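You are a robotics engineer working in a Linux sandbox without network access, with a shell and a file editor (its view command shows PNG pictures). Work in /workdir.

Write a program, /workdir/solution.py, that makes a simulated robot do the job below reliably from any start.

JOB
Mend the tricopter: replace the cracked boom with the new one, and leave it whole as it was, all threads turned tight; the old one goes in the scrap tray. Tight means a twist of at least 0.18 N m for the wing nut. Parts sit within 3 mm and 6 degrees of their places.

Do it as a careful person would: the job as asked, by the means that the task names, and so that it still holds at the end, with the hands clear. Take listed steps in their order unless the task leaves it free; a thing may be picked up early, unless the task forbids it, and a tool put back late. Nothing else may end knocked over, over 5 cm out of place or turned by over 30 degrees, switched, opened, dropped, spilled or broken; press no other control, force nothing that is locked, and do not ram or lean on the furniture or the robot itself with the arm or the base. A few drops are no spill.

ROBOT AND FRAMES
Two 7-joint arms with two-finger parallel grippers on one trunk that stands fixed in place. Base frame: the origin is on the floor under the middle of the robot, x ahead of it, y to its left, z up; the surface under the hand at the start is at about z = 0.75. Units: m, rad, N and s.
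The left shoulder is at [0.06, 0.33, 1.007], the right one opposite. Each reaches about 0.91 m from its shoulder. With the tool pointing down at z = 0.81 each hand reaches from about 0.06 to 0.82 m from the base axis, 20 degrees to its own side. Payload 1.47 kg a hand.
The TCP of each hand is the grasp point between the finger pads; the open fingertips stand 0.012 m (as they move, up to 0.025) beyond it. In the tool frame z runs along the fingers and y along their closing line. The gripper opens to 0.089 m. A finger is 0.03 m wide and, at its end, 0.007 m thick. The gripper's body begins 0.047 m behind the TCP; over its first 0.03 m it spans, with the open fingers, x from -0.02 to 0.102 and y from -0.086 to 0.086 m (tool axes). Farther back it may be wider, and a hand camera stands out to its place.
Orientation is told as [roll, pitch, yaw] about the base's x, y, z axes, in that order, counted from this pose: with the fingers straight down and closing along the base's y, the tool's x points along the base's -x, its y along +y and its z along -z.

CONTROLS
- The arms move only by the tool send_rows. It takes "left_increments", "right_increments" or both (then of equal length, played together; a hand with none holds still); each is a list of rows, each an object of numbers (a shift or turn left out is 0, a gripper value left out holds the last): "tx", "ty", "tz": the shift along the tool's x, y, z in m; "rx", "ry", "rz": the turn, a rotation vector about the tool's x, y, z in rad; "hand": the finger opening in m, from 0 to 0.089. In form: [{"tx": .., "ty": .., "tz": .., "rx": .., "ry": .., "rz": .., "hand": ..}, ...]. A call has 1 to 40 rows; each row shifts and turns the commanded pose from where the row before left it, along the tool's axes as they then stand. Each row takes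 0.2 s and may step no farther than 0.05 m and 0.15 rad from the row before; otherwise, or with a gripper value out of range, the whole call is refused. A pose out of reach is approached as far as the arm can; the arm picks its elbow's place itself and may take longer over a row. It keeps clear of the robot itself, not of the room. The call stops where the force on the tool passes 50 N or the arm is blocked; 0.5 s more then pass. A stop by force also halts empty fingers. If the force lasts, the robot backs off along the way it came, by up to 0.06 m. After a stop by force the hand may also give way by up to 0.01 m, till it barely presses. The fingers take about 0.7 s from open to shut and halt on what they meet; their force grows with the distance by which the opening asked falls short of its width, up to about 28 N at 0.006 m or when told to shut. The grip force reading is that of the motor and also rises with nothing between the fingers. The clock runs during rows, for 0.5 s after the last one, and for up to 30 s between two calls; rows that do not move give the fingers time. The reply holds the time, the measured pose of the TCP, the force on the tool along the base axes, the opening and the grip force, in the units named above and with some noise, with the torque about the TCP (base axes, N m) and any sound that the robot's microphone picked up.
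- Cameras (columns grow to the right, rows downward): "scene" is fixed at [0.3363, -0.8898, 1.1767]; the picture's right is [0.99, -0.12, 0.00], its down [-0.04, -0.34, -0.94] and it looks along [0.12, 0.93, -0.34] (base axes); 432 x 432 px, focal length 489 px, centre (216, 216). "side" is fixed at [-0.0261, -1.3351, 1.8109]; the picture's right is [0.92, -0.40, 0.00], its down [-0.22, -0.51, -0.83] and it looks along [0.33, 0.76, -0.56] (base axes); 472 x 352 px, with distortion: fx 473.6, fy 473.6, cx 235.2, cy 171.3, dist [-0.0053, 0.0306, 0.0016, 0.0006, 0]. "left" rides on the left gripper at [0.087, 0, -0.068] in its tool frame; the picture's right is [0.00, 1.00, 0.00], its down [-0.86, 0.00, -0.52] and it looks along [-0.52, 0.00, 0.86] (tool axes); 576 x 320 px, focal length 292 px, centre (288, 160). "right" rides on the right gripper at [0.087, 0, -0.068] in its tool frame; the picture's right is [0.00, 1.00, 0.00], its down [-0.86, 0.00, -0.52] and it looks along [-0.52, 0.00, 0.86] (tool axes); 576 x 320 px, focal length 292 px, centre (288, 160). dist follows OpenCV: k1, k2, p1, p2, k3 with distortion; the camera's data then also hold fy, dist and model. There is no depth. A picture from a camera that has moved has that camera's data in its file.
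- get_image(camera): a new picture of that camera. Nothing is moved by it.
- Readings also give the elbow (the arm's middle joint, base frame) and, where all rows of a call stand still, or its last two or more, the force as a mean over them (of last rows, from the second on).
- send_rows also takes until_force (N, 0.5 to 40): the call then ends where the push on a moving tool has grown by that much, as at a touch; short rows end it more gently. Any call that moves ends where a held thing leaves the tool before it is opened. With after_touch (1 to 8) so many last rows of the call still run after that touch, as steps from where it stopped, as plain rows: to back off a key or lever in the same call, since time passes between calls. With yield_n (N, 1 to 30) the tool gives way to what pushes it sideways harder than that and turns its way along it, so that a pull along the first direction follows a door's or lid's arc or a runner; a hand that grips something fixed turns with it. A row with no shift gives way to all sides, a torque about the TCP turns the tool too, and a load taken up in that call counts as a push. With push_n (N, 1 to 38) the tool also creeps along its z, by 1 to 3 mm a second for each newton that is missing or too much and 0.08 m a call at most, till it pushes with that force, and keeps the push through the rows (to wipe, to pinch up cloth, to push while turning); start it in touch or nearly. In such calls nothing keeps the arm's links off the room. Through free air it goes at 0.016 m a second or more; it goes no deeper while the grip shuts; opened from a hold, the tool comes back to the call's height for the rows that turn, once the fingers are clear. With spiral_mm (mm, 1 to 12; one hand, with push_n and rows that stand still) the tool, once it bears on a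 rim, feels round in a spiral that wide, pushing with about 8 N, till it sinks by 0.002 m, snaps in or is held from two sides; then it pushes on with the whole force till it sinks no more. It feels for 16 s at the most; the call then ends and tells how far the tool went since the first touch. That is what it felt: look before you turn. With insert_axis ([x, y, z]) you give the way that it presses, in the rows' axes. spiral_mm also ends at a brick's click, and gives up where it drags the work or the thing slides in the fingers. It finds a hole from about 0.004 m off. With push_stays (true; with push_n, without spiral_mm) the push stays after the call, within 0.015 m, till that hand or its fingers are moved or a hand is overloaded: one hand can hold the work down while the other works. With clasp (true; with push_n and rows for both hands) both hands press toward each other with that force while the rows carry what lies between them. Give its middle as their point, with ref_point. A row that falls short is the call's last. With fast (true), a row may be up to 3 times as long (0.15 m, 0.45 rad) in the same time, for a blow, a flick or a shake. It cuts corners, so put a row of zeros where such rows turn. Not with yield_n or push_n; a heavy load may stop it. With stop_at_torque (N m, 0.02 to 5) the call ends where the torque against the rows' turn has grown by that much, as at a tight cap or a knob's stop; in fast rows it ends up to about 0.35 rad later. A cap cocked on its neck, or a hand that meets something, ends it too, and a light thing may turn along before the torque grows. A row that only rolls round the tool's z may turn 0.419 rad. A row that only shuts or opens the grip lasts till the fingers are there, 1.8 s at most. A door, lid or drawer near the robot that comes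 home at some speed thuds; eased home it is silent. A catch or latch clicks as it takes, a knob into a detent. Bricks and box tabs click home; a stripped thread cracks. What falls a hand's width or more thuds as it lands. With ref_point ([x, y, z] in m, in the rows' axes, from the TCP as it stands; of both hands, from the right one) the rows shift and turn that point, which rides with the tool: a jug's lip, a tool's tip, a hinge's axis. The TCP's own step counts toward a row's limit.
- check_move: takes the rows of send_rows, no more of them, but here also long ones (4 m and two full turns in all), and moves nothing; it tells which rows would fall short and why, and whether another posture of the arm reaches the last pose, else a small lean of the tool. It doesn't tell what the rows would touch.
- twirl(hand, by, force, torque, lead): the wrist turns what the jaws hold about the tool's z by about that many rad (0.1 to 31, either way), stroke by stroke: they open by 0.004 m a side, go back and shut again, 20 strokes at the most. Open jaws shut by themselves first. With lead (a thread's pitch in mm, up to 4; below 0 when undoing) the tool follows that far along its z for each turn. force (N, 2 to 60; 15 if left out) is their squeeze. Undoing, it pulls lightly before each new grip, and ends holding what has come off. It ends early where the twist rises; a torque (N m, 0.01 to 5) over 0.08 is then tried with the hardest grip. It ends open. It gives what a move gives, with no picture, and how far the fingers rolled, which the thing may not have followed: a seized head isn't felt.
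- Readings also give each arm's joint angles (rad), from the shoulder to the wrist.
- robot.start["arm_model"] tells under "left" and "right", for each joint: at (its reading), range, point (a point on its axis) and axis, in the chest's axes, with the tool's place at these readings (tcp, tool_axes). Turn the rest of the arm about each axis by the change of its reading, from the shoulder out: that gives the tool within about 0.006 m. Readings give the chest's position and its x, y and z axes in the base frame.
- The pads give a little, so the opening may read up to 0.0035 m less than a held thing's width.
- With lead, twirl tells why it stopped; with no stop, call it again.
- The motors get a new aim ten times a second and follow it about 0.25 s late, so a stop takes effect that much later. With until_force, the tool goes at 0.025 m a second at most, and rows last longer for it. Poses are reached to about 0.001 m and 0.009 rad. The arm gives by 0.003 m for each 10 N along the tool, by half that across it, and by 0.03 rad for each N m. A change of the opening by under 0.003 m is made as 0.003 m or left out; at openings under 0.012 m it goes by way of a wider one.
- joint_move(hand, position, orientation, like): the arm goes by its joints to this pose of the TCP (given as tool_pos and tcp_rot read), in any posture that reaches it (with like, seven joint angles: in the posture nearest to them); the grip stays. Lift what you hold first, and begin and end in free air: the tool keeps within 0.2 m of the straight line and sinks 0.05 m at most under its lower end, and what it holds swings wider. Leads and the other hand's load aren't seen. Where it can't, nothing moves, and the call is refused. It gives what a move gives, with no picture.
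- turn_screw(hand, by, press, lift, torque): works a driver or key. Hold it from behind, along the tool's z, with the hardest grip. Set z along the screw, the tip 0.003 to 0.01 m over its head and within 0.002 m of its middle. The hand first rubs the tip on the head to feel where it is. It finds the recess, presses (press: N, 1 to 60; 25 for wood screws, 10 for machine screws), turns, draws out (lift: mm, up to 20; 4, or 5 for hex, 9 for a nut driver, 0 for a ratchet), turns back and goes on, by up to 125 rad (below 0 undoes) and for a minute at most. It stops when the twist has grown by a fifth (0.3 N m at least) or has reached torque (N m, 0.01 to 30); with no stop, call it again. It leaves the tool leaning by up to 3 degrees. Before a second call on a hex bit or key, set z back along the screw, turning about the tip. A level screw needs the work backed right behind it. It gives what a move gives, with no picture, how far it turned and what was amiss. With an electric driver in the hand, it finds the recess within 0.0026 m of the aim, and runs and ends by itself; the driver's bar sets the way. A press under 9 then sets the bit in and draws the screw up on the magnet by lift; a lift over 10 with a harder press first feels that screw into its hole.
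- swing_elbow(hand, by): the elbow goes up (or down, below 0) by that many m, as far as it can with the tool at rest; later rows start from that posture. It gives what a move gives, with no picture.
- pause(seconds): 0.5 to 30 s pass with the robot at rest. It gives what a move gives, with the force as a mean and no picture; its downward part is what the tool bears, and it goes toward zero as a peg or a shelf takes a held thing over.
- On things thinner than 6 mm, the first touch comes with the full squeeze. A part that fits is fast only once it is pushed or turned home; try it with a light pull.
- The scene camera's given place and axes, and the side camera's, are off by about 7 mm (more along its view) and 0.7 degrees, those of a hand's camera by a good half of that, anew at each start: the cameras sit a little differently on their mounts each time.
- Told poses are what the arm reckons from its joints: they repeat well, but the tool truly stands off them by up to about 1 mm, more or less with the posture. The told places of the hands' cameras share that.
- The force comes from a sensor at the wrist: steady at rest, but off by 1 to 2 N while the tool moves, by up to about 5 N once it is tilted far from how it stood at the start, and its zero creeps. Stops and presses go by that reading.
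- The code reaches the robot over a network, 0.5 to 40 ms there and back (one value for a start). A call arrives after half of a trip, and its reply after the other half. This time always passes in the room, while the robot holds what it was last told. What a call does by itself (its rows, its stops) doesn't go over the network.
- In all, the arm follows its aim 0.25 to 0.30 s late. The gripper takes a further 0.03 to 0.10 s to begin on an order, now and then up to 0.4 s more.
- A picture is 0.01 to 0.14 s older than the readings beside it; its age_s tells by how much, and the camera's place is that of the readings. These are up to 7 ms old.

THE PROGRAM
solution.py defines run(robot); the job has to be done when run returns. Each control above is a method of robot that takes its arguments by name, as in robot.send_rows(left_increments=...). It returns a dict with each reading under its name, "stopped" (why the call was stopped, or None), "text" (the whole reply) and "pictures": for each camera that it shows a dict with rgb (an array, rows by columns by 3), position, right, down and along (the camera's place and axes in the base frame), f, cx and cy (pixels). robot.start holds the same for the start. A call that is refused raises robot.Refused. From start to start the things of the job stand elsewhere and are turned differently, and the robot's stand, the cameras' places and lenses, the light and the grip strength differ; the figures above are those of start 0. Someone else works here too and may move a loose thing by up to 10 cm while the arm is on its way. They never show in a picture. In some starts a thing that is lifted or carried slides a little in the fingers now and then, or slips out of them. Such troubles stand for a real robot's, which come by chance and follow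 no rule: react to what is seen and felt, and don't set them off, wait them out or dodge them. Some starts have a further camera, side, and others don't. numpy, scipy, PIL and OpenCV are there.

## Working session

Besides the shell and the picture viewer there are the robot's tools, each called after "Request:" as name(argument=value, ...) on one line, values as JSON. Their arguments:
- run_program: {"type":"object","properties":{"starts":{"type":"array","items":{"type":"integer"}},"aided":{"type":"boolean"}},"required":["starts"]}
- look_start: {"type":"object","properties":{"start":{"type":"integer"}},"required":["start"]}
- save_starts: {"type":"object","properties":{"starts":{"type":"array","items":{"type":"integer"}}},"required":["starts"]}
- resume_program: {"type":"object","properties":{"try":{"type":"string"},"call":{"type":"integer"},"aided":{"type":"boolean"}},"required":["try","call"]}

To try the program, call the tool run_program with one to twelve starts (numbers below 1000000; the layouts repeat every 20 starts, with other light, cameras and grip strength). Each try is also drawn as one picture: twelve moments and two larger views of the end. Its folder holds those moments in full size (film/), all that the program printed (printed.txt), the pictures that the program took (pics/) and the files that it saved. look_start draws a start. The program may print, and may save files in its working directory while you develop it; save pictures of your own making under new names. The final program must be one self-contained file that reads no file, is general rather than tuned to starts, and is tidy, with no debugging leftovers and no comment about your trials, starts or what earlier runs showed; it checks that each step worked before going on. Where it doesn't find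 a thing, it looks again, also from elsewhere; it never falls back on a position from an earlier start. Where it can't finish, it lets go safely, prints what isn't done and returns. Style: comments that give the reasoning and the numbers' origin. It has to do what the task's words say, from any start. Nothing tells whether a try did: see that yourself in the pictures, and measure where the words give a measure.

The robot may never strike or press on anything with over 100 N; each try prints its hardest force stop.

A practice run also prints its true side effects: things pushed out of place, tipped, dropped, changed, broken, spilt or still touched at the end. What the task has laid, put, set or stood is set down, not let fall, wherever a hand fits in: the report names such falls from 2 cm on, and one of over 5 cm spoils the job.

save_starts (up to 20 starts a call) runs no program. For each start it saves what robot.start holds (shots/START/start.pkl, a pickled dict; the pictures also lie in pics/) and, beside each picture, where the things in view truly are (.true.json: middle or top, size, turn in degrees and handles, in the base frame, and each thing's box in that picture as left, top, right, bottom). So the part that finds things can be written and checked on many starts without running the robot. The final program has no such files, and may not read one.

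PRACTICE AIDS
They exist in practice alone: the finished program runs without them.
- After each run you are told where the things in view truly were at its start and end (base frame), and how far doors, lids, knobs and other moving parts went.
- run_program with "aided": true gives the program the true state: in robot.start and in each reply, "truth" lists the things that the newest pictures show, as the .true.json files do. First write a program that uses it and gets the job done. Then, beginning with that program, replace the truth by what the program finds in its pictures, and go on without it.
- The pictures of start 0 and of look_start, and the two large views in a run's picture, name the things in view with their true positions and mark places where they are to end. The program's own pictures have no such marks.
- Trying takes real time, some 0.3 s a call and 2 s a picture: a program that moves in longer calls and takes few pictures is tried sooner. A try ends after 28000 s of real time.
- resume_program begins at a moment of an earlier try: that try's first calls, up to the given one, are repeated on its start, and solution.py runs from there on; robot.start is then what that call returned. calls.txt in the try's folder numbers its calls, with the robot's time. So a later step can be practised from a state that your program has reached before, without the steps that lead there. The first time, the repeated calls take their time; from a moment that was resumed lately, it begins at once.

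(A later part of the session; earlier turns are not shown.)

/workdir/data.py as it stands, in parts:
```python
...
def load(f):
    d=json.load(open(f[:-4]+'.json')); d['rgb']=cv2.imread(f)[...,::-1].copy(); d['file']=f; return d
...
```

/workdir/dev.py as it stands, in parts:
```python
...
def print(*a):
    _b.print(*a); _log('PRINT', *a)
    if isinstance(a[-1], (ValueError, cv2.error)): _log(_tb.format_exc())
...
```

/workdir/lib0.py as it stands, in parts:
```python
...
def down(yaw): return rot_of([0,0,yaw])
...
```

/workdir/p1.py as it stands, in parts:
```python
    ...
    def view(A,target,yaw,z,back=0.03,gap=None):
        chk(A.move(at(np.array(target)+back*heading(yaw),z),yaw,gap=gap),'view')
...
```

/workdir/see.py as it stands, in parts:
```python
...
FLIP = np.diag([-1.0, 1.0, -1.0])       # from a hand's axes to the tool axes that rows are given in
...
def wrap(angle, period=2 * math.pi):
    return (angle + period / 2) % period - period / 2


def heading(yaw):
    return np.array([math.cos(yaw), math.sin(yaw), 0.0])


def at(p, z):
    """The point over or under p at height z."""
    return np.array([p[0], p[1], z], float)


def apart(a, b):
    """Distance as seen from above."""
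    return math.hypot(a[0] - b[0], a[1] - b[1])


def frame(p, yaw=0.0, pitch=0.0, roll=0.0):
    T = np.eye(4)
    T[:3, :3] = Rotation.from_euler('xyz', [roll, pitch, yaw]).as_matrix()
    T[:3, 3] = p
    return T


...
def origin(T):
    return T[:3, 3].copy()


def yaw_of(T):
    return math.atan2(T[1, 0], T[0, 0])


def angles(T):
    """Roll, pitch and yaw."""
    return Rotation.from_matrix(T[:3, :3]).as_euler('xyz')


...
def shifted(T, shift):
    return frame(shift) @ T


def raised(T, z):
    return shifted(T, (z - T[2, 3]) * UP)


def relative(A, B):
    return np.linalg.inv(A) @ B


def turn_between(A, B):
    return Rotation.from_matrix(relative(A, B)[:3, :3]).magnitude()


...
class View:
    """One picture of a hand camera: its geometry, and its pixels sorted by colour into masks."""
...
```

```bash
cd /workdir && sed -n 481,910p job.py; cat dev.py inj.py
```

```text
                out.append((view.pixels(place(nudged(first, x[6:] + (0, 0, sixths)), dots)) - uv).ravel())
            return np.concatenate(out)
        x = solve(misses, np.zeros(9))
        if np.median(np.abs(misses(x))) > 0.8:
            raise Mishap('the views of the clamp disc do not agree')
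        arm.mount = x[:6]
        disc = self.where['clamp disc'] = nudged(first, x[6:])
        self.where['hub'] = shifted(self.where['hub'], at(origin(disc) - origin(self.where['hub']), 0))
        self.disc_yaw = yaw_of(disc) - yaw_of(self.where['hub'])

    def on_stud(self, height, wrist=None, yaw=None):
        def offset(hub):
            p = origin(hub) + height * UP
            return frame(p, self.right.yaw_for(p, wrist) if yaw is None else yaw)
        return offset

    def nut_on_stud(self, wrist):
        view = self.over_hub(self.on_stud(HOVER, wrist))
        stud = origin(self.where['hub'])
        quality, nut = fit_nut(view, greyness(view), standing_nuts(stud + NUT_Z * UP))
        ray, offset = origin(nut) + 0.012 * UP - view.eye, (origin(nut) - stud)[:2]
        rise = np.clip(-ray[2] * (offset @ ray[:2]) / (ray[:2] @ ray[:2]), 0, 0.008)
        if quality < 0.45 or np.linalg.norm(offset + rise * ray[:2] / ray[2]) > 0.004:
            return None, None
        return nut, rise

    def pinch_nut(self, wrist):
        arm = self.right
        nut, rise = self.nut_on_stud(wrist)
        if nut is None:
            return None
        self.over_hub(self.on_stud(HOVER, yaw=arm.nearest_yaw(nut, math.pi, wrist)))
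        base = frame(origin(self.where['hub']) + (NUT_Z + rise * (rise > 0.002)) * UP, yaw_of(arm.aim)) @ PARTS['wing nut'].grip
        arm.go(base, 0.005, CLEAR_OF_WINGS, exact=True, until_force=5)
        self.zero, self.slack = arm.rest(), arm.twist
        arm.grip(0.004)
        return arm.aim

    def bear(self, base, force):
        arm = self.right
        for _ in range(5):
            arm.play(arm.line(shifted(arm.aim, origin(base) + force * self.give - origin(arm.aim)), 0.005) + [{}] * 3)
            miss = arm.force - self.zero - force * UP
            self.give = np.clip(self.give + miss * (0.0002, 0.0002, 0.0004) / force, (-0.0004, -0.0004, -0.0008), 0.0004)
            if np.abs(miss).max() < 2:
                break

    def hold_at(self, p):
        arm = self.right
        return arm.line(shifted(arm.aim, p - origin(arm.aim)), 0.007)

    def regrip(self, base, back, rise, look):
        arm = self.right
        arm.width = None
        p = origin(base) + rise * UP
        arm.play(self.hold_at(origin(base)) + [{'hand': CLEAR_OF_WINGS}] + self.hold_at(p) + arm.spin(back))
        hub = fit_hub(arm.look(), self.where['hub']) if look else None
        if hub is not None:
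            self.where['hub'] = hub
            p = at(origin(hub), p[2])
        if hub is not None or np.linalg.norm(origin(arm.pose) - p) > 0.0015:
            arm.aim = arm.pose
            arm.go(frame(p, yaw_of(arm.pose)))
        self.slack = arm.twist
        arm.grip(0.004)
        return arm.aim

    def nut_holds(self, base, lifts=(0.003,)):
        arm = self.right
        rows = self.hold_at(origin(base))
        for lift in lifts:
            arm.play(rows + arm.line(raised(arm.aim, base[2, 3] + lift), 0.002) + [{}] * 4)
            if arm.force[2] - self.zero[2] < -1.3:
                return True
            rows = []
        return False

    def nut_comes_off(self, base):
        self.held = 'wing nut'
        if self.nut_holds(base, (0.003, 0.009, 0.015, 0.02)):
            self.held = None
        return self.held is not None

    def risen(self, base):
        return base[2, 3] - self.z - NUT_Z - PARTS['wing nut'].grip[2, 3]

    def unscrew(self):
        arm = self.right
        base = self.pinch_nut(1.2)
        if base is None:
            return False
        if self.risen(base) < 0.004:
            self.bear(base, 15)
        elif self.nut_comes_off(base):
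            return True
        turn = arm.wrist + math.pi / 2
        for stroke in range(24):
            nearly = self.risen(base) > 0.004
            rows = self.hold_at(origin(base) + (6 if nearly else 15) * self.give)
            if stroke == 0:
                rows += arm.spin(0.5, 0.1)
            if arm.play(rows + arm.spin(turn - 0.5 * (stroke == 0))):
                raise Mishap('the wing nut does not turn')
            self.strokes = min(13, self.strokes + 1)
            if nearly and self.nut_comes_off(base):
                return True
            base = self.regrip(base, -math.pi, PITCH * turn / (2 * math.pi) * (self.risen(base) < 0.006), stroke % 3 == 0)
            turn = math.pi
        raise Mishap('the wing nut does not come off')

    def take_nut_off(self):
        arm = self.right
        p = self.parking('wing nut')
        if self.unscrew():
            self.lift(arm)
            self.park(arm, p, arm.yaw_for(p, 0.0))
        else:
            self.where.setdefault('wing nut', self.where['hub'])
            self.sight(arm, 'wing nut')

    def disc_on_stud(self):
        for wrist in (0.0, 0.8, 1.6, -0.8):
            T = self.spy(self.over_hub(self.on_stud(HOVER, wrist)), 'clamp disc')
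            if T is not None:
                return apart(origin(T), self.middle('hub')) < 0.005
        return False

    def take_disc_off(self):
        arm = self.right
        if self.disc_on_stud():
            p = self.parking('clamp disc')
            self.fetch(arm, 'clamp disc')
            self.disc_wrist = arm.wrist_at(origin(arm.pose), yaw_of(arm.pose))
            self.lift(arm)
            self.park(arm, p, arm.yaw_for(p, 0.0))
        else:
            self.sight(arm, 'clamp disc')

    def tray_goal(self, arm):
        tray = self.where['tray']
        spots = place(tray, box((-0.012, 0, 0.012), (-0.01, 0, 0.01), (0,)))
        reach = arm.reach(self.z + CARRY + 0.03) - 0.008
        p = min(spots, key=lambda p: apart(p, origin(tray)) + 9 * max(0, apart(p, arm.shoulder) + 0.007 - reach))
        yaw = arm.nearest_yaw(tray, math.pi, 0.0)
        p = p - 0.007 * heading(yaw)
        return frame(at(p, self.z + CARRY + 0.029), yaw) if apart(p, arm.shoulder) < reach else None

    def in_tray(self, view):
        inside = place(self.where['tray'], box(np.arange(-0.09, 0.09, 0.002), np.arange(-0.044, 0.045, 0.002), (0.02,)))
        return view.share(view.timber, inside) > 0.012 and view.share(view.red, inside) > 0.3

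    def across_tray(self, arm, height):
        for _ in range(4):
            tray = self.where['tray']
            yaw = arm.nearest_yaw(tray @ frame((0, 0, 0), math.pi / 2), math.pi, 0.0)
            self.travel(arm, frame(arm.in_reach(at(origin(tray) + 0.03 * heading(yaw), self.z + height)), yaw))
            view = self.look(arm)
            T = self.spy(view, 'tray')
            if T is None:
                self.search(arm, 'tray')
            elif apart(origin(T), origin(tray)) < 0.02:
                return view
        raise Mishap('the tray cannot be made out')

    def scrapper(self, boom):
        """The arm that reaches both the boom and the tray, if there is one."""
        grip = boom @ PARTS['old boom'].grip
        for arm in (self.right, self.left):
            if self.tray_goal(arm) is not None and apart(origin(grip), arm.shoulder) < 0.69 and \
                    (arm is self.right or abs(arm.wrist_at(origin(grip), yaw_of(grip))) < 2.8):
                return arm
        return None

    def pass_on(self, name, giver):
        arms = (self.right, self.left)
        p = self.free_spot(arms, 0.075, distances(self.middle(name)) + distances(self.middle('tray')), name)
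        yaw = min(np.arange(0, 6.28, 0.1), key=lambda yaw: max(abs(arm.wrist_at(p, yaw)) for arm in arms))
        self.fetch(giver, name)
        self.lift(giver)
        self.park(giver, p, yaw)

    def scrap_old_boom(self):
        name = 'old boom'
        self.where.setdefault(name, seat(self.where['hub']))
        self.seats.discard(0)
        if self.scrapper(self.where[name]) is None:
            self.pass_on(name, min((self.right, self.left), key=lambda arm: self.tray_goal(arm) is not None))
        arm = self.scrapper(self.where[name])
        if arm is None:
            raise Mishap('the tray is out of reach')
        self.fetch(arm, name)
        self.lift(arm)
        self.across_tray(arm, CARRY + 0.029)
        goal = self.tray_goal(arm)
        if goal is None:
            raise Mishap('the tray is out of reach')
        self.travel(arm, goal)
        self.set_down(arm, self.z + 0.004 + 0.029)
        if not self.in_tray(self.across_tray(arm, HOVER + 0.02)):
            raise Mishap('the old boom is not in the tray')
        del self.where[name]

    def rivet_misses(self):
        rays = [[], [], []]
        for turn in (0.9, -0.9):
            view = self.over_hub(lambda hub: hub @ frame((0, 0, HOVER), turn))
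            for k in range(3):
                T = seat(self.where['hub'], k)
                uv = find_rivet(view, T, 0.008)
                if uv is not None:
                    way = view.onto(uv, self.z) - view.eye
                    across = np.eye(3) - np.outer(way, way) / (way @ way)
                    rays[k].append((across, across @ (view.eye - place(T, RIVET))))
        return [np.linalg.solve(pair[0][0] + pair[1][0], pair[0][1] + pair[1][1]) if len(pair) == 2 else None
                for pair in rays]

    def fit_new_boom(self):
        arm, name = self.right, 'new boom'
        to_hand = np.linalg.inv(self.fetch(arm, name))
        self.lift(arm)
        self.over_hub(lambda hub: seat(hub) @ frame((-0.012, 0, CARRY)) @ to_hand)
        goal = seat(self.where['hub']) @ to_hand
        arm.go(shifted(goal, CARRY * UP))
        arm.go(shifted(goal, 0.02 * UP), 0.006, exact=True, until_force=5)
        for _ in range(4):
            arm.lower(goal[2, 3] - 0.005, 6.0, 0.02)
            grip = arm.pose
            arm.release(PARTS[name].opening)
            self.held = None
            self.where[name] = seat(self.where['hub'])
            miss = self.rivet_misses()[0]
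            if miss is None or not -0.002 < miss[2] < 0.009:
                break
            if miss[2] < 0.0025 and math.hypot(*miss[:2]) < 0.0022:
                del self.where[name]
                self.seats.add(0)
                return
            self.travel(arm, grip, exact=True)
            arm.grip(PARTS[name].width)
            self.held = name
            arm.go(arm.by(0.005 * UP), 0.002)
            arm.go(shifted(raised(grip, arm.aim[2, 3]), -at(miss, 0)), exact=True)
        raise Mishap('the new boom is not in its seat')

    def put_disc_back(self):
        arm, name = self.right, 'clamp disc'
        inside = self.fetch(arm, name)
        self.lift(arm)

        def over_stud(height):
            def offset(hub):
                wanted = frame(origin(hub), yaw_of(hub) + self.disc_yaw - yaw_of(inside))
                yaw = arm.nearest_yaw(wanted, math.pi / 3, self.disc_wrist) + yaw_of(inside)
                return frame(origin(hub) + height * UP, yaw) @ np.linalg.inv(inside)
            return offset
        self.over_hub(over_stud(CARRY))
        goal = over_stud(DISC_Z)(self.where['hub'])
        for hop in np.vstack([np.zeros(3), ring(0.001, 0, 6), ring(0.002, 0, 12)]):
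            arm.go(shifted(goal, hop + (STUD_Z - DISC_Z + 0.005) * UP), 0.005, exact=True)
            arm.lower(goal[2, 3] - 0.004, 3.0, 0.03)
            if arm.pose[2, 3] < goal[2, 3] + 0.005:
                break
            if arm.pose[2, 3] < goal[2, 3] + 0.012:
                self.put_aside(arm)
                self.where['new boom'] = seat(self.where['hub'])
                self.seats.discard(0)
                self.fit_new_boom()
                raise Mishap('the clamp disc stood high on the booms')
            arm.go(arm.by(0.005 * UP))
        else:
            raise Mishap('the clamp disc does not go over the stud')
        arm.release(PARTS[name].opening)
        self.held = None
        self.where[name] = raised(self.where['hub'], self.z + DISC_Z)
        if not self.disc_on_stud():
            raise Mishap('the clamp disc does not lie flat on the booms')

    def start_nut(self):
        arm, name = self.right, 'wing nut'
        inside = self.fetch(arm, name)
        self.lift(arm)
        self.over_hub(self.on_stud(CARRY + 0.037, -math.pi / 2))
        yaw = yaw_of(arm.aim)
        top = frame(origin(self.where['hub']) + STUD_Z * UP, yaw) @ frame(-origin(inside))
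        for hop in np.vstack([np.zeros(3), ring(0.001, 0, 6)]):
            arm.go(shifted(top, hop + 0.006 * UP), 0.005, exact=True)
            self.zero = arm.rest()
            if not arm.lower(top[2, 3] - 0.008, 3.0, 0.02):
                break
            base = frame(origin(arm.pose), yaw)
            arm.play(self.hold_at(origin(base) + 4 * self.give) + arm.spin(-math.pi, 0.3))
            if self.nut_holds(base):
                self.held = None
                del self.where[name]
                return shifted(base, min(0, 0.0065 - self.risen(base)) * UP)
            arm.go(arm.by(0.005 * UP))
            arm.play(arm.spin(math.pi))
        raise Mishap('the wing nut does not take the thread')

    def screw_nut_on(self):
        arm = self.right
        if 'wing nut' not in self.where:
            if self.nut_on_stud(0.0)[0] is not None:
                return
            self.take_nut_off()
        elif apart(self.middle('wing nut'), self.middle('hub')) < 0.04:
            self.take_nut_off()
        base = self.start_nut()
        for stroke in range(max(1, self.strokes - 4)):
            base = self.regrip(base, math.pi, -PITCH / 2, stroke % 3 == 0)
            if arm.play(self.hold_at(origin(base) + 12 * self.give) + arm.spin(arm.wrist - math.pi / 2), stop_at_torque=0.22):
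                break
        self.leave_nut(base)

    def leave_nut(self, base):
        arm = self.right
        arm.play(self.hold_at(origin(base)))
        arm.release(CLEAR_OF_WINGS)

    def square_disc(self):
        arm, name = self.right, 'clamp disc'
        for _ in range(3):
            seen = self.disc_on_stud()
            turn = wrap(yaw_of(self.where['hub']) + self.disc_yaw - yaw_of(self.where[name]), math.pi / 3)
            if not seen or abs(turn) < math.radians(2.5):
                return
            self.travel(arm, self.grip_pose(arm, name), PARTS[name].opening, exact=True)
            arm.grip(PARTS[name].width)
            arm.play(arm.spin(turn, 0.05))
            arm.release(PARTS[name].opening)

    def tighten_nut(self):
        base = self.pinch_nut(-math.pi / 2)
        if base is None:
            raise Mishap('the wing nut is not on the stud')
        for stroke in range(20):
            if self.tighten(base):
                return
            base = self.regrip(base, math.pi, -PITCH / 2 if self.risen(base) > 0.0003 else 0, stroke % 3 == 1)
        raise Mishap('the wing nut does not come tight')

    def tighten(self, base):
        arm = self.right
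        self.bear(base, 20)
        for _ in range(40):
            twist = arm.twist - self.slack
            if twist > 0.29:
                arm.play(arm.spin(0.06))
                self.leave_nut(base)
                return True
            if arm.wrist > (1.5 if twist < 0.07 else 2.7):
                return False
            if arm.play(arm.spin(-np.clip((0.31 - twist) / 1.1, 0.05, 0.27), 0.14)):
                raise Mishap('the wing nut is jammed')
        return False

    def inspect(self):
        nut, rise = self.nut_on_stud(0.0)
        if nut is None or rise > 0.003:
            raise Mishap('the wing nut is not down on the clamp disc')
        views = list(self.around(self.right, self.middle('hub')))
        for k in range(3):
            T = seat(self.where['hub'], k)
            if sum(taken(view, T) and not cracked(view, T) for view in views) < 2:
                raise Mishap('a sound boom is not seen in each seat')

    def finish(self, arm):
        if arm.width is not None:
            arm.lower(self.z + 0.02, 3.0, 0.03)
            arm.release(min(0.089, arm.gap + 0.02))
            self.held = None
        self.withdraw(arm)

    def recover(self):
        for arm in (self.right, self.left):
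            arm.read(self.robot.pause(seconds=0.5))
            arm.aim = arm.pose
            if arm.width is not None and self.held is not None:
                self.put_aside(arm)
            elif arm.pose[2, 3] < self.z + HOVER + 0.03:
                if self.held is not None:
                    self.where[self.held] = raised(arm.pose @ np.linalg.inv(PARTS[self.held].grip), self.z)
                    self.held = None
                arm.release(max(arm.gap + 0.012, 0.03))
                arm.go(frame(arm.in_reach(at(origin(arm.aim), self.z + HOVER + 0.03), 0.01), yaw_of(arm.aim)), 0.02)

    def persist(self, step):
        troubles = (Mishap, self.robot.Refused, ValueError, cv2.error)
        for _ in range(TRIES):
            try:
                step()
                return True
            except troubles as mishap:
                print('Trying again:', mishap)
            try:
                self.recover()
            except troubles as mishap:
                print('While clearing the hands:', mishap)
        return False


def distances(a, b=None):
    offset = GRID - at(a, 0)
    if b is not None:
        way = at(b - a, 0)
        offset = offset - np.clip(offset @ way / max(way @ way, 1e-9), 0, 1)[..., None] * way
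    return np.linalg.norm(offset, axis=2)


def run(robot):
    job = Job(robot)
    steps = [('feel the table', job.feel_table),
             ('find the parts', job.survey),
             ('take the wing nut off', job.take_nut_off),
             ('take the clamp disc off', job.take_disc_off),
             ('lay the cracked boom in the scrap tray', job.scrap_old_boom),
             ('fit the new boom', job.fit_new_boom),
             ('put the clamp disc back', job.put_disc_back),
             ('screw the wing nut on', job.screw_nut_on),
             ('turn the clamp disc as it was', job.square_disc),
             ('tighten the wing nut', job.tighten_nut),
             ('check the tricopter', job.inspect)]
    for i, (_, step) in enumerate(steps):
        if not job.persist(step):
            print('Not done: ' + '; '.join(what for what, _ in steps[i:]))
            break
    else:
        print('The tricopter is mended.')
    for arm in (job.left, job.right):
        job.persist(lambda: job.finish(arm))


# ======== development only
import json as _json, traceback as _tb, builtins as _b
np.set_printoptions(suppress=True, linewidth=200, precision=4)
_S = dict(n=0, t=0.0, truth=[], rec=[])
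def _log(*a):
    with open('log.txt', 'a') as f: _b.print(f"{_S['n']:3d} {_S['t']:5.0f}", *a, file=f)
def print(*a):
    _b.print(*a); _log('PRINT', *a)
    if isinstance(a[-1], (ValueError, cv2.error)): _log(_tb.format_exc())
def _who(): return '>'.join(f.name for f in _tb.extract_stack() if not f.name.startswith('_') and f.name in vars(Job) and f.name not in ('persist', 'travel', 'look'))
class _Robot:
    def __init__(s, r): s.r = r; s.start = r.start; s.Refused = r.Refused
    def __getattr__(s, k):
        def _f(**kw):
            _S['n'] += 1
            o = getattr(s.r, k)(**kw); _S['t'] = o.get('time', _S['t'])
            side = 'left' if 'left_increments' in kw or kw.get('hand') == 'left' or kw.get('camera') == 'left' else 'right'
            if k == 'get_image':
                _S['truth'] = o.get('truth', []); a = getattr(_S['job'], side)
                for t in _S['truth']:
                    if t['name'] in ('tricopter hub', 'scrap tray', 'cracked boom', 'clamp disc', 'wing nut', 'leaflet'):
                        c = _S.setdefault('c', {}).get(t['name']); _S['c'][t['name']] = t['centre']
                        if c is not None and t['name'] in ('tricopter hub', 'scrap tray', 'leaflet') and apart(c, t['centre']) > 0.008: _log('MOVED', t['name'], c, t['centre'])
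                _S['rec'].append(dict(n=_S['n'], tag=_who(), side=side, pose=a.pose.tolist(), gap=a.gap, mount=list(a.mount), z=_S['job'].z, truth=_S['truth'], where={k: v.tolist() for k, v in _S['job'].where.items()}))
                _json.dump(_S['rec'], open('rec.json', 'w')); _log('pic', _who())
            elif k == 'check_move': _log('check', o['text'][:150])
            elif k == 'joint_move': _log(side[0], 'joint', _who(), o[side + '_tool_pos'], 'E', o[side + '_elbow'], np.round(o[side + '_joint angles'], 2), o['stopped'] or '')
            elif k == 'send_rows':
                h = [l for l in o['text'].split('\n') if 'heard' in l]
                _log(side[0], _who(), len(kw[side + '_increments']), 'p', o[side + '_tool_pos'], 'y', o[side + '_tcp_rot'][2], 'q7', o[side + '_joint angles'][6], 'F', o.get(side + '_mean force', o[side + '_wrist_force']), 'T', o[side + '_wrist_torque'][2], 'g', o[side + '_finger_gap'], *(['Ey', o['left_elbow'][1]] if side == 'left' else []), *(['Q', np.round(o[side + '_joint angles'][:6], 1)] if 'stand_up' in _who() or abs(o[side + '_joint angles'][0]) > 1.7 else []), ('STOP ' + o['stopped'][:40]) if o['stopped'] else '', *h)
            return o
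        return _f
def _true(name, T):
    n = {'hub': 'tricopter hub', 'tray': 'scrap tray', 'old boom': 'cracked boom', 'new boom': 'boom'}.get(name, name); out = []
    for t in _S['truth']:
        if t['name'] == n:
            y = math.radians(t['yaw']); c = np.array(t['centre'])
            if name == 'hub': c = c + 0.02975 * heading(y + math.pi / 2); y -= math.pi / 6
            if 'boom' in name: c = c - 0.0585 * heading(y)
            out.append((apart(c, origin(T)) if T is not None else 0, c, y, t['tilt'], t['foot_top_z']))
    if not out: return ''
    _, c, y, tilt, z = min(out, key=lambda o: o[0])
    if T is None: return f'truth {c} tilt {tilt} z {z}'
    per = {'clamp disc': math.pi / 3, 'wing nut': math.pi, 'tray': math.pi}.get(name, 2 * math.pi)
    return f"err {((origin(T) - c)[:2] * 1000).round(1)} {math.degrees(wrap(yaw_of(T) - y, per)):.1f} tilt {tilt} z {z}"
def _wrap(cls, k, f):
    g = getattr(cls, k)
    def _w(*a, **kw):
        o = g(*a, **kw); f(o, *a); return o
    setattr(cls, k, _w)
_wrap(Job, '__init__', lambda o, j, r: _S.update(job=j))
_wrap(Job, 'spy', lambda T, j, v, n: _log('  spy', n, None if T is None else (origin(T), round(math.degrees(yaw_of(T)), 1), round(T[2, 2], 2)), _true(n, T)))
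_wrap(Job, 'over_hub', lambda o, j, f: _log('  hub', origin(j.where['hub']), round(math.degrees(yaw_of(j.where['hub'])), 1), _true('hub', j.where['hub'])))
_wrap(Job, 'feel_table', lambda o, j: _log('  table', j.z))
_wrap(Job, 'calibrate', lambda o, j, a: _log('  mount', a.mount))
_wrap(Job, 'rivet_misses', lambda o, j: _log('  rivet miss', [None if m is None else (m * 1000).round(1).tolist() for m in o]))
_wrap(Job, 'rescue', lambda o, j, a, n, v: _log('  rescue', n, o))
_wrap(Job, 'nut_on_stud', lambda o, j, w: _log('  nut rise', o[1]))

_wrap(Job, 'fetch', lambda o, j, a, n: _log('  inside', n, origin(o) * 1000, yaw_of(o)))
_run = run
def run(robot):
    try: _run(_Robot(robot))
    except Exception:
        _log(_tb.format_exc()); raise


# ======== development only: drop what is carried once
import zlib as _z

_play = Arm.play
def _inj(self, rows, **how):
    j = _S.get('job')
    if 'plan' not in _S:
        r = np.random.default_rng(_z.crc32(np.array(self.robot.start['pictures']['scene']['rgb']).tobytes()))
        _S['plan'] = [_CASES[r.integers(len(_CASES))], r.random(), r.integers(2)]
        _log('PLAN', _S['plan'])
    (step, sub), frac, skip = _S['plan']
    w = _who()
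    if j is not None and j.held is not None and self.width is not None and not _S.get('done') and w.startswith(step) and w.split('>')[-1] in sub and len(rows) > 3:
        _S['done'] = True
        k = max(1, int(len(rows) * frac)); key = self.side + '_increments'
        self.read(self.robot.send_rows(**{key: rows[:k][:39] + [{'hand': min(0.089, self.gap + 0.03)}]}))
        self.read(self.robot.send_rows(**{key: [{}] * 3 + [{'hand': max(0, self.width - 0.011)}]}))
        self.aim = self.pose; self.width = None
        _log('INJECTED', j.held)
        raise Slip('it slipped out of the fingers (injected)')
    return _play(self, rows, **how)
Arm.play = _inj
_CASES = [('fit_new_boom', ('over_hub',))] * 4 + [('fit_new_boom', ('lift',))] + [('scrap_old_boom', ('across_tray', 'park'))] * 3 + [('scrap_old_boom', ('lift',))] + \
    [('take_disc_off', ('park',)), ('put_disc_back', ('over_hub',)), ('screw_nut_on', ('over_hub',)), ('take_nut_off', ('park',))]
```

```bash
cd /workdir && sed -n 338,352p see.py; ls shots | head -3; python3 - <<'E'
import pickle, numpy as np, glob
f=sorted(glob.glob('shots/*/start.pkl'))[0]
s=pickle.load(open(f,'rb'))
m=s['arm_model']['right']
np.set_printoptions(precision=4,suppress=True)
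P=np.array(m['point']);A=np.array(m['axis'])
print(P);print(A);print(m['at'],m['range'],m['tcp'])
def foot(p,a,q): return p+a*((q-p)@a)
S=P[0]; E=foot(P[3],A[3],S); W=foot(P[5],A[5],E)
print(np.linalg.norm(E-S),np.linalg.norm(W-E))
print(np.arccos(abs((E-S)@A[2])/np.linalg.norm(E-S)),np.arccos(abs((W-E)@A[4])/np.linalg.norm(W-E)))
print(np.array(m['tcp'])-W)
E
cat h.py reg.py a24.py a27.py a28.py p0.py mk.py
```

```text
    def sample(self, layer, uv, border=cv2.BORDER_CONSTANT):
        uv = np.asarray(uv, np.float32)
        flat = uv.reshape(-1, uv.shape[-2], 2)
        out = cv2.remap(np.asarray(layer, np.float32), flat[..., 0], flat[..., 1], cv2.INTER_LINEAR, borderMode=border)
        return out.reshape(uv.shape[:-1])

    def share(self, mask, points):
        """Share of the points that show in the mask."""
        return float(self.sample(mask, self.pixels(points)).mean())

    def on_table(self, points):
        """Share of bare table among those of the points that are in sight."""
        return self.share(self.table & self.open, points) / max(0.25, self.share(self.open, points))

0
1
10
[[ 0.06   -0.33    0.    ]
 [ 0.06   -0.33    0.    ]
 [ 0.0439 -0.4504  0.2666]
 [ 0.0874 -0.4246  0.2809]
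 [ 0.372  -0.219   0.2846]
 [ 0.372  -0.219   0.2846]
 [ 0.4304 -0.1703  0.1876]]
[[ 0.      0.      1.    ]
 [-0.9912  0.1323  0.    ]
 [-0.0548 -0.411   0.91  ]
 [-0.5588  0.7679  0.3131]
 [ 0.7519  0.6284 -0.1992]
 [-0.6415  0.7672 -0.0011]
 [ 0.0005 -0.001  -1.    ]]
[1.43815, -0.42761, -0.85591, 2.0724, -0.32638, 1.37043, -2.44538] [[-3.05433, 3.05433], [-2.02458, 2.05949], [-3.05433, 3.05433], [-0.05236, 3.15905], [-3.05433, 3.05433], [-1.65806, 3.10669], [-3.05433, 3.05433]] [0.4304, -0.1705, 0.0378]
0.29766546655295806 0.35023578529457633
0.17731961756667758 0.21121675871816747
[ 0.0743  0.0294 -0.2468]
import json,glob,os,sys,time,pickle,numpy as np,cv2
from data import load,tile
exec(open('see.py').read()+open('arm.py').read()+open('job.py').read())
np.set_printoptions(suppress=True,linewidth=200,precision=4)
def pics(run,ns=None):
    out=[]
    fs=[f for f in sorted(glob.glob(f'runs/{run}/pics/*_right.png')+glob.glob(f'runs/{run}/pics/*_left.png')) if '/000_' not in f]
    rec=json.load(open(f'runs/{run}/rec.json'))
    for r,f in zip(rec,fs[len(fs)-len(rec):]):
        if ns is not None and r['n'] not in ns: continue
        p=load(f); p.update(r); p['v']=View(p,np.array(r['mount']),r['gap']); p['where']={k:np.array(v) for k,v in r['where'].items()}; out.append(p)
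    return out
def draw(im,v,T,parts,col=(0,255,255)):
    for c in parts:
        uv,h=v.hull(place(T,c)); cv2.polylines(im,[(uv[h]*16).astype(np.int32)],True,col,1,cv2.LINE_AA,4)
def label(im,s): cv2.putText(im,s,(3,14),0,0.5,(255,255,0)); return im
def classes(v):
    im=np.zeros(v.table.shape+(3,),np.uint8)+np.uint8([0,0,255])
    for k,c in (('table',(0,110,0)),('dark',(40,40,40)),('pale',(200,200,200)),('wood',(230,200,100)),('orange',(255,120,0)),('red',(255,0,0)),('purple',(150,0,200)),('glare',(255,255,255))): im[getattr(v,k)]=c
    return im
def tpose(t):
    y=math.radians(t['yaw']); c=np.array(t['centre']); n=t['name']
    if n=='tricopter hub': return frame(at(c+0.02975*heading(y+math.pi/2),0.75),y-math.pi/6)
    if 'boom' in n: return frame(at(c-0.0585*heading(y),0.75),y)
    return frame(at(c,t['foot_top_z'][0]),y)
def truths(p,*names): return [t for t in p['truth'] if t['name'] in names]
def err(T,G,per=2*math.pi): d=G[:3,:3].T@(origin(T)-origin(G))*1000; return np.array([d[0],d[1],math.degrees(wrap(yaw_of(T)-yaw_of(G),per))]).round(1)
def startpics():
    for i in range(20):
        S=pickle.load(open(f'shots/{i}/start.pkl','rb'))
        tr=json.load(open(glob.glob(f'shots/{i}/pics/*scene.true.json')[0])); tr=tr if isinstance(tr,list) else tr['things']
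        for side in('right','left'):
            p=dict(S['pictures'][side]); p.update(v=View(p,np.zeros(6),0.089),truth=tr,n=i,side=side,tag='start'); yield p
def allpics(pat='02[1-9]_*'):
    for d in sorted(glob.glob('runs/'+pat)):
        if os.path.exists(d+'/rec.json'):
            for p in pics(d[5:]): p['run']=d[5:]; yield p
"""Regression over recorded pictures: python3 reg.py what [pattern]"""
import sys,multiprocessing as mp
exec(open('h.py').read())
if os.environ.get('OLD'): exec(open(os.environ['OLD']).read())
what=sys.argv[1]; pat=sys.argv[2] if len(sys.argv)>2 else '02[1-9]_*'
def jit(T,n,s=0.002,a=0.03):
    r=np.random.default_rng(n); return nudged(T,r.normal(size=3)*(s,s,a))
def one(run):
    out=[]
    for p in pics(run):
        v=p['v']; key=(run,p['n'])
        for t in p['truth']:
            if t.get('tilt',9)>3: continue
            T=tpose(t); d=np.linalg.norm(v.eye-origin(T)); n=t['name']
            if what=='disc' and n=='clamp disc' and shown(v,T,[DISC])>0.9 and d<0.3 and T[2,3]<0.77:
                f=find_disc(v,T[2,3],*([] if os.environ.get('OLD') else [jit(T,p['n'])])); out.append((key,None if f is None else err(f[0],T,math.pi/3)))
            if what=='hub' and n=='tricopter hub' and shown(v,T,[PLATE])>0.7 and d<0.22:
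                f=fit_hub(v,jit(T,p['n'],0.001,0.02)); out.append((key,None if f is None else err(f,T)))
            if what=='nut' and n=='wing nut' and T[2,3]<0.752 and shown(v,T,[NUT])>0.99 and d<0.3:
                for prior in (jit(T,p['n'],0.001),None):
                    f=find_nut(v,0.75,prior); out.append((key+(prior is None,round(d,2)),None if f is None else err(f,T,math.pi)))
            if what=='rivet' and 'boom' in n and t['foot_top_z'][0]<0.752 and d<0.2 and v.share(v.open,place(T,ring(0.008,0.018,8)))>0.99 and not any(x['name']=='clamp disc' and apart(x['centre'],origin(T))<0.04 for x in p['truth']) and ('fetch' in p['tag'] or 'rivet' in p['tag'] or 'park' in p['tag']):
                f=fit_boom(v,jit(T,p['n'])); out.append((key,None if f is None else err(f,T)))
            if what=='boom' and n=='boom' and t['foot_top_z'][0]<0.752 and shown(v,T,BOOM)>0.95 and d<0.5 and 'hub' in p['where'] and apart(origin(T),origin(p['where']['hub']))>0.05:
                f=[x for x in find_booms(v,0.75,lambda q:apart(q,origin(T))<0.13) if x[0]>0.68]; out.append((key+(round(d,2),),None if not f else err(f[0][1],T)*(0.2,0.2,0.2)))
    return out
if __name__=='__main__':
    runs=[d[5:] for d in sorted(glob.glob('runs/'+pat)) if os.path.exists(d+'/rec.json')]
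    with mp.Pool(2) as P: R=sum(P.map(one,runs),[])
    E=np.array([e for _,e in R if e is not None])
    print(what,len(R),'missed',len(R)-len(E),'rms',np.sqrt(np.median(E**2,0)).round(2),'p99',np.percentile(abs(E),99,axis=0).round(1))
    sh=lambda k:' '.join(map(str,k)).replace('_start',':')
    print('missed:',[sh(k) for k,e in R if e is None][:30]); print('bad:',[(sh(k),e.round(1).tolist()) for k,e in R if e is not None and (abs(e)>(2.2,2.2,4 if what!='nut' else 8)).any()][:12])
exec(open('h.py').read())
def mkjob(run,n,seats):
    P=pics(run); j=Job.__new__(Job); r=[p for p in P if p['n']<=n][-1]; j.where=r['where']; j.z=r['z']; j.seats=seats; j.bare=np.zeros(GRID.shape[:2],bool)
    for p in P:
        if p['n']<=n: j.note(p['v'])
    A=[p for p in P if p['n']<=n and p['tag'].endswith('around')]
    return j,A[-4:]
_pf=pinch_for
def pinch_for(s,*a):
    global SP; SP=s; return _pf(s,*a)
ims=[]
for run,n,name,seats in eval(sys.argv[1]):
    j,A=mkjob(run,n,seats); t0=time.time(); SP=None
    j.where[name]=A[0]['where'][name]
    _,tips,op=j.locate_askew(name,[p['v'] for p in A])
    tn={'old boom':'cracked boom','new boom':'boom'}.get(name,name)
    print(run,[p['n'] for p in A],name,None if tips is None else (origin(tips),round(math.degrees(yaw_of(tips))),round(op,3),SP.mean(0)),[(t['centre'],t['yaw']) for t in truths(A[-1],tn)][:1],round(time.time()-t0,1))
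    for p in A[:3]:
        im=p['rgb'].copy(); v=p['v']
        if SP is not None:
            for u in v.pixels(SP[::7]).astype(int): cv2.circle(im,tuple(u),0,(0,0,255))
        if tips is not None: draw(im,v,tips,[box((-0.015,0.015),(s*op/2,s*(op/2+0.007)),(0,)) for s in (-1,1)])
        ims.append(label(im,f"{run} {p['n']}"))
tile(ims,3)
exec(open('h.py').read())
import multiprocessing as mp
def one(run):
    out=[]
    for p in pics(run):
        v=p['v']
        for t in truths(p,'wing nut'):
            c=np.array(t['centre']); d=np.linalg.norm(v.eye-c)
            if c[2]>0.765 or d>0.33 or v.share(v.open,c+ring(0.022,0,12))<0.99: continue
            if t['tilt']<3 and p['n']%3: continue
            T=find_nut(v,0.75,None,lambda q:apart(q,c)<0.04)
            k=None if T is None else int(round(math.degrees(math.acos(np.clip(T[2,2],-1,1)))/30)*30)
            e=None if T is None else apart(place(T,(0,0,0.011)),c)
            out.append((int(round(t['tilt']/30)*30),k,e,run,p['n']))
    return out
if __name__=='__main__':
    runs=[d[5:] for d in sorted(glob.glob('runs/03[2-9]_*')+glob.glob('runs/04*')) if os.path.exists(d+'/rec.json')]
    with mp.Pool(2) as P: R=sum(P.map(one,runs),[])
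    import collections
    for k,n in sorted(collections.Counter((r[0],r[1]) for r in R).items(),key=str):
        es=[r[2] for r in R if (r[0],r[1])==k and r[2] is not None]
        print('true,seen',k,n,np.round(1000*np.percentile(es,[50,95]),1) if es else '',[f'{r[3]}:{r[4]}' for r in R if (r[0],r[1])==k][:4] if k[0]!=k[1] else '')
exec(open('h.py').read())
n=ok=0
for p in startpics():
    v=p['v']; hub=[tpose(t) for t in p['truth'] if t['name']=='tricopter hub'][0]
    B=[tpose(t) for t in p['truth'] if t['name']=='boom' and apart(t['centre'],origin(hub))>0.1]
    if not B: continue
    sticks=np.vstack([place(seat(hub,k),stick(0,0.11)) for k in range(3)])
    f=[x for x in find_booms(v,0.75,lambda q:np.linalg.norm(sticks[:,:2]-q[:2],axis=1).min()>0.012 and q[0]>0.2 and abs(q[1])<0.65) if x[0]>0.68]
    s=shown(v,B[0],BOOM)
    if s>0.8 or f: print(p['n'],p['side'],round(s,2),[(round(q,2),err(T,B[0])) for q,T in f[:2]])
def _job(robot):
    job=Job.__new__(Job); job.where={}; job.z=0.75; _S['job']=job; job.robot=robot; job.held=None; job.seats={0,1,2}
    job.bare=np.zeros(GRID.shape[:2],bool); job.disc_wrist=0.0; job.zero=job.slack=None; job.give=np.array([-0.0002,0,-0.00055])
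    st=robot.start
    if 'arm_model' not in st: st['arm_model']={s:{'point':[np.array([0.06,y,0])]} for s,y in (('left',0.33),('right',-0.33))}
    job.right=Arm(robot,'right'); job.left=Arm(robot,'left'); job.left.resting=True
    return job
"""mk.py RUN CALL 'code' : solution that resumes with the job state recorded at that call"""
import sys,json,subprocess,base64,zlib
exec(open('h.py').read())
run_,n=sys.argv[1],int(sys.argv[2])
P=[p for p in pics(run_) if p['n']<=n]; r=P[-1]; bare=np.zeros(GRID.shape[:2],bool)
for p in P: bare|=p['v'].plan(morph(p['v'].table,cv2.MORPH_OPEN,3),r['z'])>0.9
m=[p['mount'] for p in P if p['side']=='right'][-1]
body='\n'.join('    '+l for l in sys.argv[3].split('\n'))
open('p2.py','w').write(f'''
def run(robot):
  import base64,zlib
  robot=_Robot(robot); job=_job(robot); arm=job.right; arm.resting=False; _S['n']=0
  job.where={{k:np.array(v) for k,v in { {k:v.tolist() for k,v in r['where'].items()}!r}.items()}}; job.z={r['z']}; arm.mount=np.array({m!r})
  job.bare=np.frombuffer(zlib.decompress(base64.b64decode({base64.b64encode(zlib.compress(bare.tobytes()))!r})),bool).reshape(GRID.shape[:2]).copy()
  job.disc_yaw=0.0; job.strokes=13
  try:
{body}
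  except Exception:
    _log(_tb.format_exc()); raise
''')
subprocess.run(['./build.sh','dev.py','p0.py','p2.py'])
```

```bash
cd /workdir && cat > arm.py <<'EOF'


# ================================================================ the arms

class Mishap(Exception):
    """A step went wrong. It can be begun again after a new look."""


ROW_KEYS = ('tx', 'ty', 'tz', 'rx', 'ry', 'rz')

# From the robot's arm model: the two long links; the angles by which the offset elbow bends each of them; and how
# much nearer to the shoulder, and how much higher, the wrist lies than the TCP of a hand that points down.
UPPER_ARM, FOREARM = 0.298, 0.351
UPPER_BEND, FORE_BEND = 0.177, 0.211
WRIST_OUT, WRIST_UP = 0.076, 0.247


def enclosed(a, b, opposite):
    """The angle between the sides a and b of a triangle."""
    return math.acos(np.clip((a * a + b * b - opposite * opposite) / (2 * a * b), -1, 1))


class Arm:
    """One arm with its hand and camera. Its pose is as last measured, its aim as last commanded.

    "Wrist" is the angle of the last joint, which rolls the hand. With the elbow up, it is 0 where the camera looks
    back at the shoulder, and it ends at 3.05 either way.
    """

    def __init__(self, robot, side):
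        start = robot.start
        self.robot, self.side = robot, side
        self.sign = 1 if side == 'left' else -1
        self.shoulder = start['chest position'] + start['arm_model'][side]['point'][0] @ np.array(start['chest axes'])
        self.mount = np.zeros(6)            # the camera's error, once it has been measured
        self.width = None                   # of what the fingers hold
        self.resting = side == 'right'      # out of the other arm's way; the left hand starts over the work
        self.stuck = False
        self.read(start)
        self.aim = self.pose

    def read(self, reply):
        side = self.side
        roll, pitch, yaw = reply[side + '_tcp_rot']
        self.pose = frame(reply[side + '_tool_pos'], yaw, pitch, roll)
        self.force = np.array(reply.get(side + '_mean force', reply[side + '_wrist_force']))
        self.twist = reply[side + '_wrist_torque'][2]
        self.gap = reply[side + '_finger_gap']
        self.joints = reply[side + '_joint angles']
        self.wrist = self.joints[6]

    def look(self):
        """A new view. Brightness varies from picture to picture, so an overexposed one is taken up to three times."""
        views = []
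        while not views or (len(views) < 3 and views[-1].washed_out > 0.04):
            views.append(View(self.robot.get_image(camera=self.side)['pictures'][self.side], self.mount, self.gap))
        return min(views, key=lambda view: view.washed_out)

    # ---------------------------------------------------------------- what the arm can reach

    def bearing(self, p):
        return math.atan2(p[1] - self.shoulder[1], p[0] - self.shoulder[0])

    def wrist_at(self, p, yaw):
        return wrap(self.sign * (yaw - self.bearing(p)) - math.pi)

    def yaw_for(self, p, wrist):
        return self.bearing(p) + self.sign * (wrist + math.pi)

    def nearest_yaw(self, T, period, wrist):
        """Of the yaws that are alike for a part with this period, the one that needs about this wrist angle."""
        wanted = self.yaw_for(origin(T), wrist)
        return wanted + wrap(yaw_of(T) - wanted, period)

    def reach(self, z):
        """How far from the shoulder a hand that points down gets at height z."""
        return WRIST_OUT + math.sqrt((UPPER_ARM + FOREARM) ** 2 - (z + WRIST_UP - self.shoulder[2]) ** 2)

    def in_reach(self, p, spare=0.02):
        """The point p, drawn toward the shoulder as far as need be, but no nearer than the arm folds with ease."""
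        out = np.clip(apart(p, self.shoulder), 0.25, self.reach(p[2]) - spare)
        return at(self.shoulder + out * heading(self.bearing(p)), p[2])

    # ---------------------------------------------------------------- rows

    def row(self, shift=(0, 0, 0), turn=(0, 0, 0)):
        """One row, given in the hand's axes. The aim follows it, rounded as the robot rounds it."""
        shift, turn = np.round(shift, 4), np.round(turn, 4)
        step = frame(shift)
        step[:3, :3] = Rotation.from_rotvec(turn).as_matrix()
        self.aim = self.aim @ step
        return dict(zip(ROW_KEYS, map(float, [*FLIP @ shift, *FLIP @ turn])))

    def line(self, goal, step=0.04, turn=None):
        """Rows straight to the goal, within the limit of 0.15 rad each; turn gives the way round, if not the short."""
        start, first = origin(self.aim), angles(self.aim)
        shift, change = origin(goal) - start, wrap(angles(goal) - first)
        change[2] = change[2] if turn is None else turn
        n = max(1, math.ceil(max(np.linalg.norm(shift) / step, np.linalg.norm(change) / 0.14)))
        rows = []
        for t in np.arange(1, n + 1) / n:
            ahead = relative(self.aim, frame(start + t * shift, *(first + t * change)[::-1]))
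            rows.append(self.row(origin(ahead), Rotation.from_matrix(ahead[:3, :3]).as_rotvec()))
        return rows

    def toward(self, p, step=0.007):
        """Rows that shift the hand to p without turning it."""
        return self.line(self.by(p - origin(self.aim)), step)

    def spin(self, angle, step=0.4):
        """Rows that only roll the hand, which may be 0.419 rad each."""
        n = math.ceil(abs(angle) / step)
        return [self.row(turn=(0, 0, angle / n)) for _ in range(n)]

    def by(self, shift):
        return shifted(self.aim, shift)

    def play(self, rows, **how):
        """Send rows, 40 to a call, and tell why they were stopped. Fingers that have closed further are empty."""
        for i in range(0, len(rows), 40):
            reply = self.robot.send_rows(**{self.side + '_increments': rows[i:i + 40]}, **how)
            self.read(reply)
            if reply['stopped']:
                self.aim = self.pose
                break
        if self.width is not None and self.gap < self.width - 0.003:
            self.width = None
            raise Mishap('the part slipped out of the fingers')
        return reply['stopped']

    # ---------------------------------------------------------------- moves

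    def winding(self, goal):
        """The turn to the goal's yaw that leaves the wrist farthest from its ends.

        Where even that comes near an end, the arm may make up for it with its elbow, so the robot is asked.
        """
        short = wrap(yaw_of(goal) - yaw_of(self.aim))
        swing = self.bearing(origin(goal)) - self.bearing(origin(self.aim))

        def end(turn):
            return abs(self.wrist + self.sign * (turn - swing))
        turns = [short + k * 2 * math.pi for k in (0, -1, 1)]
        if min(map(end, turns)) > 2.6:
            aim = self.aim
            for turn in sorted((t for t in turns if end(t) < 3.7), key=lambda t: end(t) + 0.1 * abs(t)):
                rows, self.aim = self.line(goal, 0.05, turn), aim
                if len(rows) <= 40 and \
                        'every row is in reach' in self.robot.check_move(**{self.side + '_increments': rows})['text']:
                    return turn
        return min(turns, key=end)

    def twisted(self):
        """Has the arm drifted a quarter turn from the plain posture, in which its turning joints are near 0?"""
        return self.stuck or abs(self.joints[0]) > 1.7 or abs(self.joints[2]) > 1.5 or abs(self.joints[4]) > 1.5

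    def lift_elbow(self):
        self.read(self.robot.swing_elbow(hand=self.side, by=0.3))

    def swing(self, goal, lean=0.0):
        """Go by the joints into the plain posture: elbow up, the arm in one upright plane (or leaning by so much)."""
        p, (roll, pitch, yaw) = origin(goal), angles(goal)
        out, up = apart(p, self.shoulder) - WRIST_OUT, p[2] + WRIST_UP - self.shoulder[2]
        span = math.hypot(out, up)
        shoulder = math.atan2(out, up) - enclosed(UPPER_ARM, span, FOREARM) - UPPER_BEND
        elbow = math.pi + UPPER_BEND + FORE_BEND - enclosed(UPPER_ARM, FOREARM, span)
        like = [-self.sign * self.bearing(p) - lean, shoulder, lean, elbow, 0, math.pi - shoulder - elbow,
                self.wrist_at(p, yaw)]
        reply = self.robot.joint_move(hand=self.side, position=p.tolist(), orientation=[roll, pitch, yaw], like=like)
        self.read(reply)
        self.aim, self.stuck = self.pose, False
        if reply['stopped']:
            raise Mishap('the arm was stopped: ' + reply['stopped'])

    def go(self, goal, step=0.04, gap=None, exact=False, **how):
        """Go straight to the goal and check that the hand is there; if exact, take out the last millimetre too.

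        The elbow sinks on long moves, where it costs reach and might meet the room, so it is raised after them.
        """
        for _ in range(3):
            far = apart(origin(goal), origin(self.aim)) > 0.08 or turn_between(goal, self.aim) > 0.6
            rows = self.line(goal, step, self.winding(goal))
            if gap is not None:
                rows[0]['hand'] = gap
            stop = self.play(rows, **how)
            if stop:
                raise Mishap('the hand was stopped: ' + stop)
            miss, skew = np.linalg.norm(origin(goal) - origin(self.pose)), turn_between(goal, self.pose)
            if miss > 0.004 or skew > 0.04:             # four times what the robot promises
                self.lift_elbow()
                self.aim = self.pose
                continue
            if far:
                self.lift_elbow()
            if exact and (np.linalg.norm(origin(goal) - origin(self.pose)) > 0.0007 or skew > 0.008):
                self.aim = self.pose
                self.play(self.line(goal))
            return
        self.stuck = True
        raise Mishap('the %s hand cannot reach there' % self.side)

    def rise(self, z, step=0.02):
        """Go up to z. Higher up the arm reaches less far, so a stretched arm also draws in."""
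        if z > self.aim[2, 3] + 0.001:
            self.go(self.by(self.in_reach(at(origin(self.aim), z), 0.003) - origin(self.aim)), step)

    def lower(self, z, force=3.0, slow=0.012):
        """Go down to z, the last stretch by 1 mm a row; True if it ended at a touch. 3 N is just over the noise."""
        rows = self.line(raised(self.aim, z + slow), 0.005) if self.aim[2, 3] > z + slow + 0.001 else []
        rows += self.line(raised(self.aim, z), 0.001)
        return self.play(rows, until_force=force) is not None

    def rest(self):
        """The force on the hand, as a mean over rows that stand still."""
        self.play([{}] * 4)
        return self.force

    # ---------------------------------------------------------------- fingers

    def shut(self, width):
        """Squeeze a thing of this width. The full force takes 6 mm less than that, and the pads give 3.5 mm more."""
        self.play([{'hand': max(0.0, width - 0.011)}])

    def confirm(self, width):
        if abs(self.gap - width) > 0.003:
            raise Mishap('the fingers closed on %.0f mm instead of %.0f' % (1000 * self.gap, 1000 * width))
        self.width = self.gap

    def grip(self, width):
        self.shut(width)
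        self.confirm(width)

    def close_in(self):
        """Close in the smallest steps, which lets a part in an odd pose settle between the pads; True if caught."""
        self.play([{'hand': float(gap)} for gap in np.arange(self.gap - 0.0035, 0.013, -0.0035)] + [{'hand': 0.0}])
        return self.gap > 0.002

    def release(self, gap):
        self.width = None
        self.play([{'hand': gap}])
EOF
awk 'length>120' arm.py see.py
```

```text
(no output)
```

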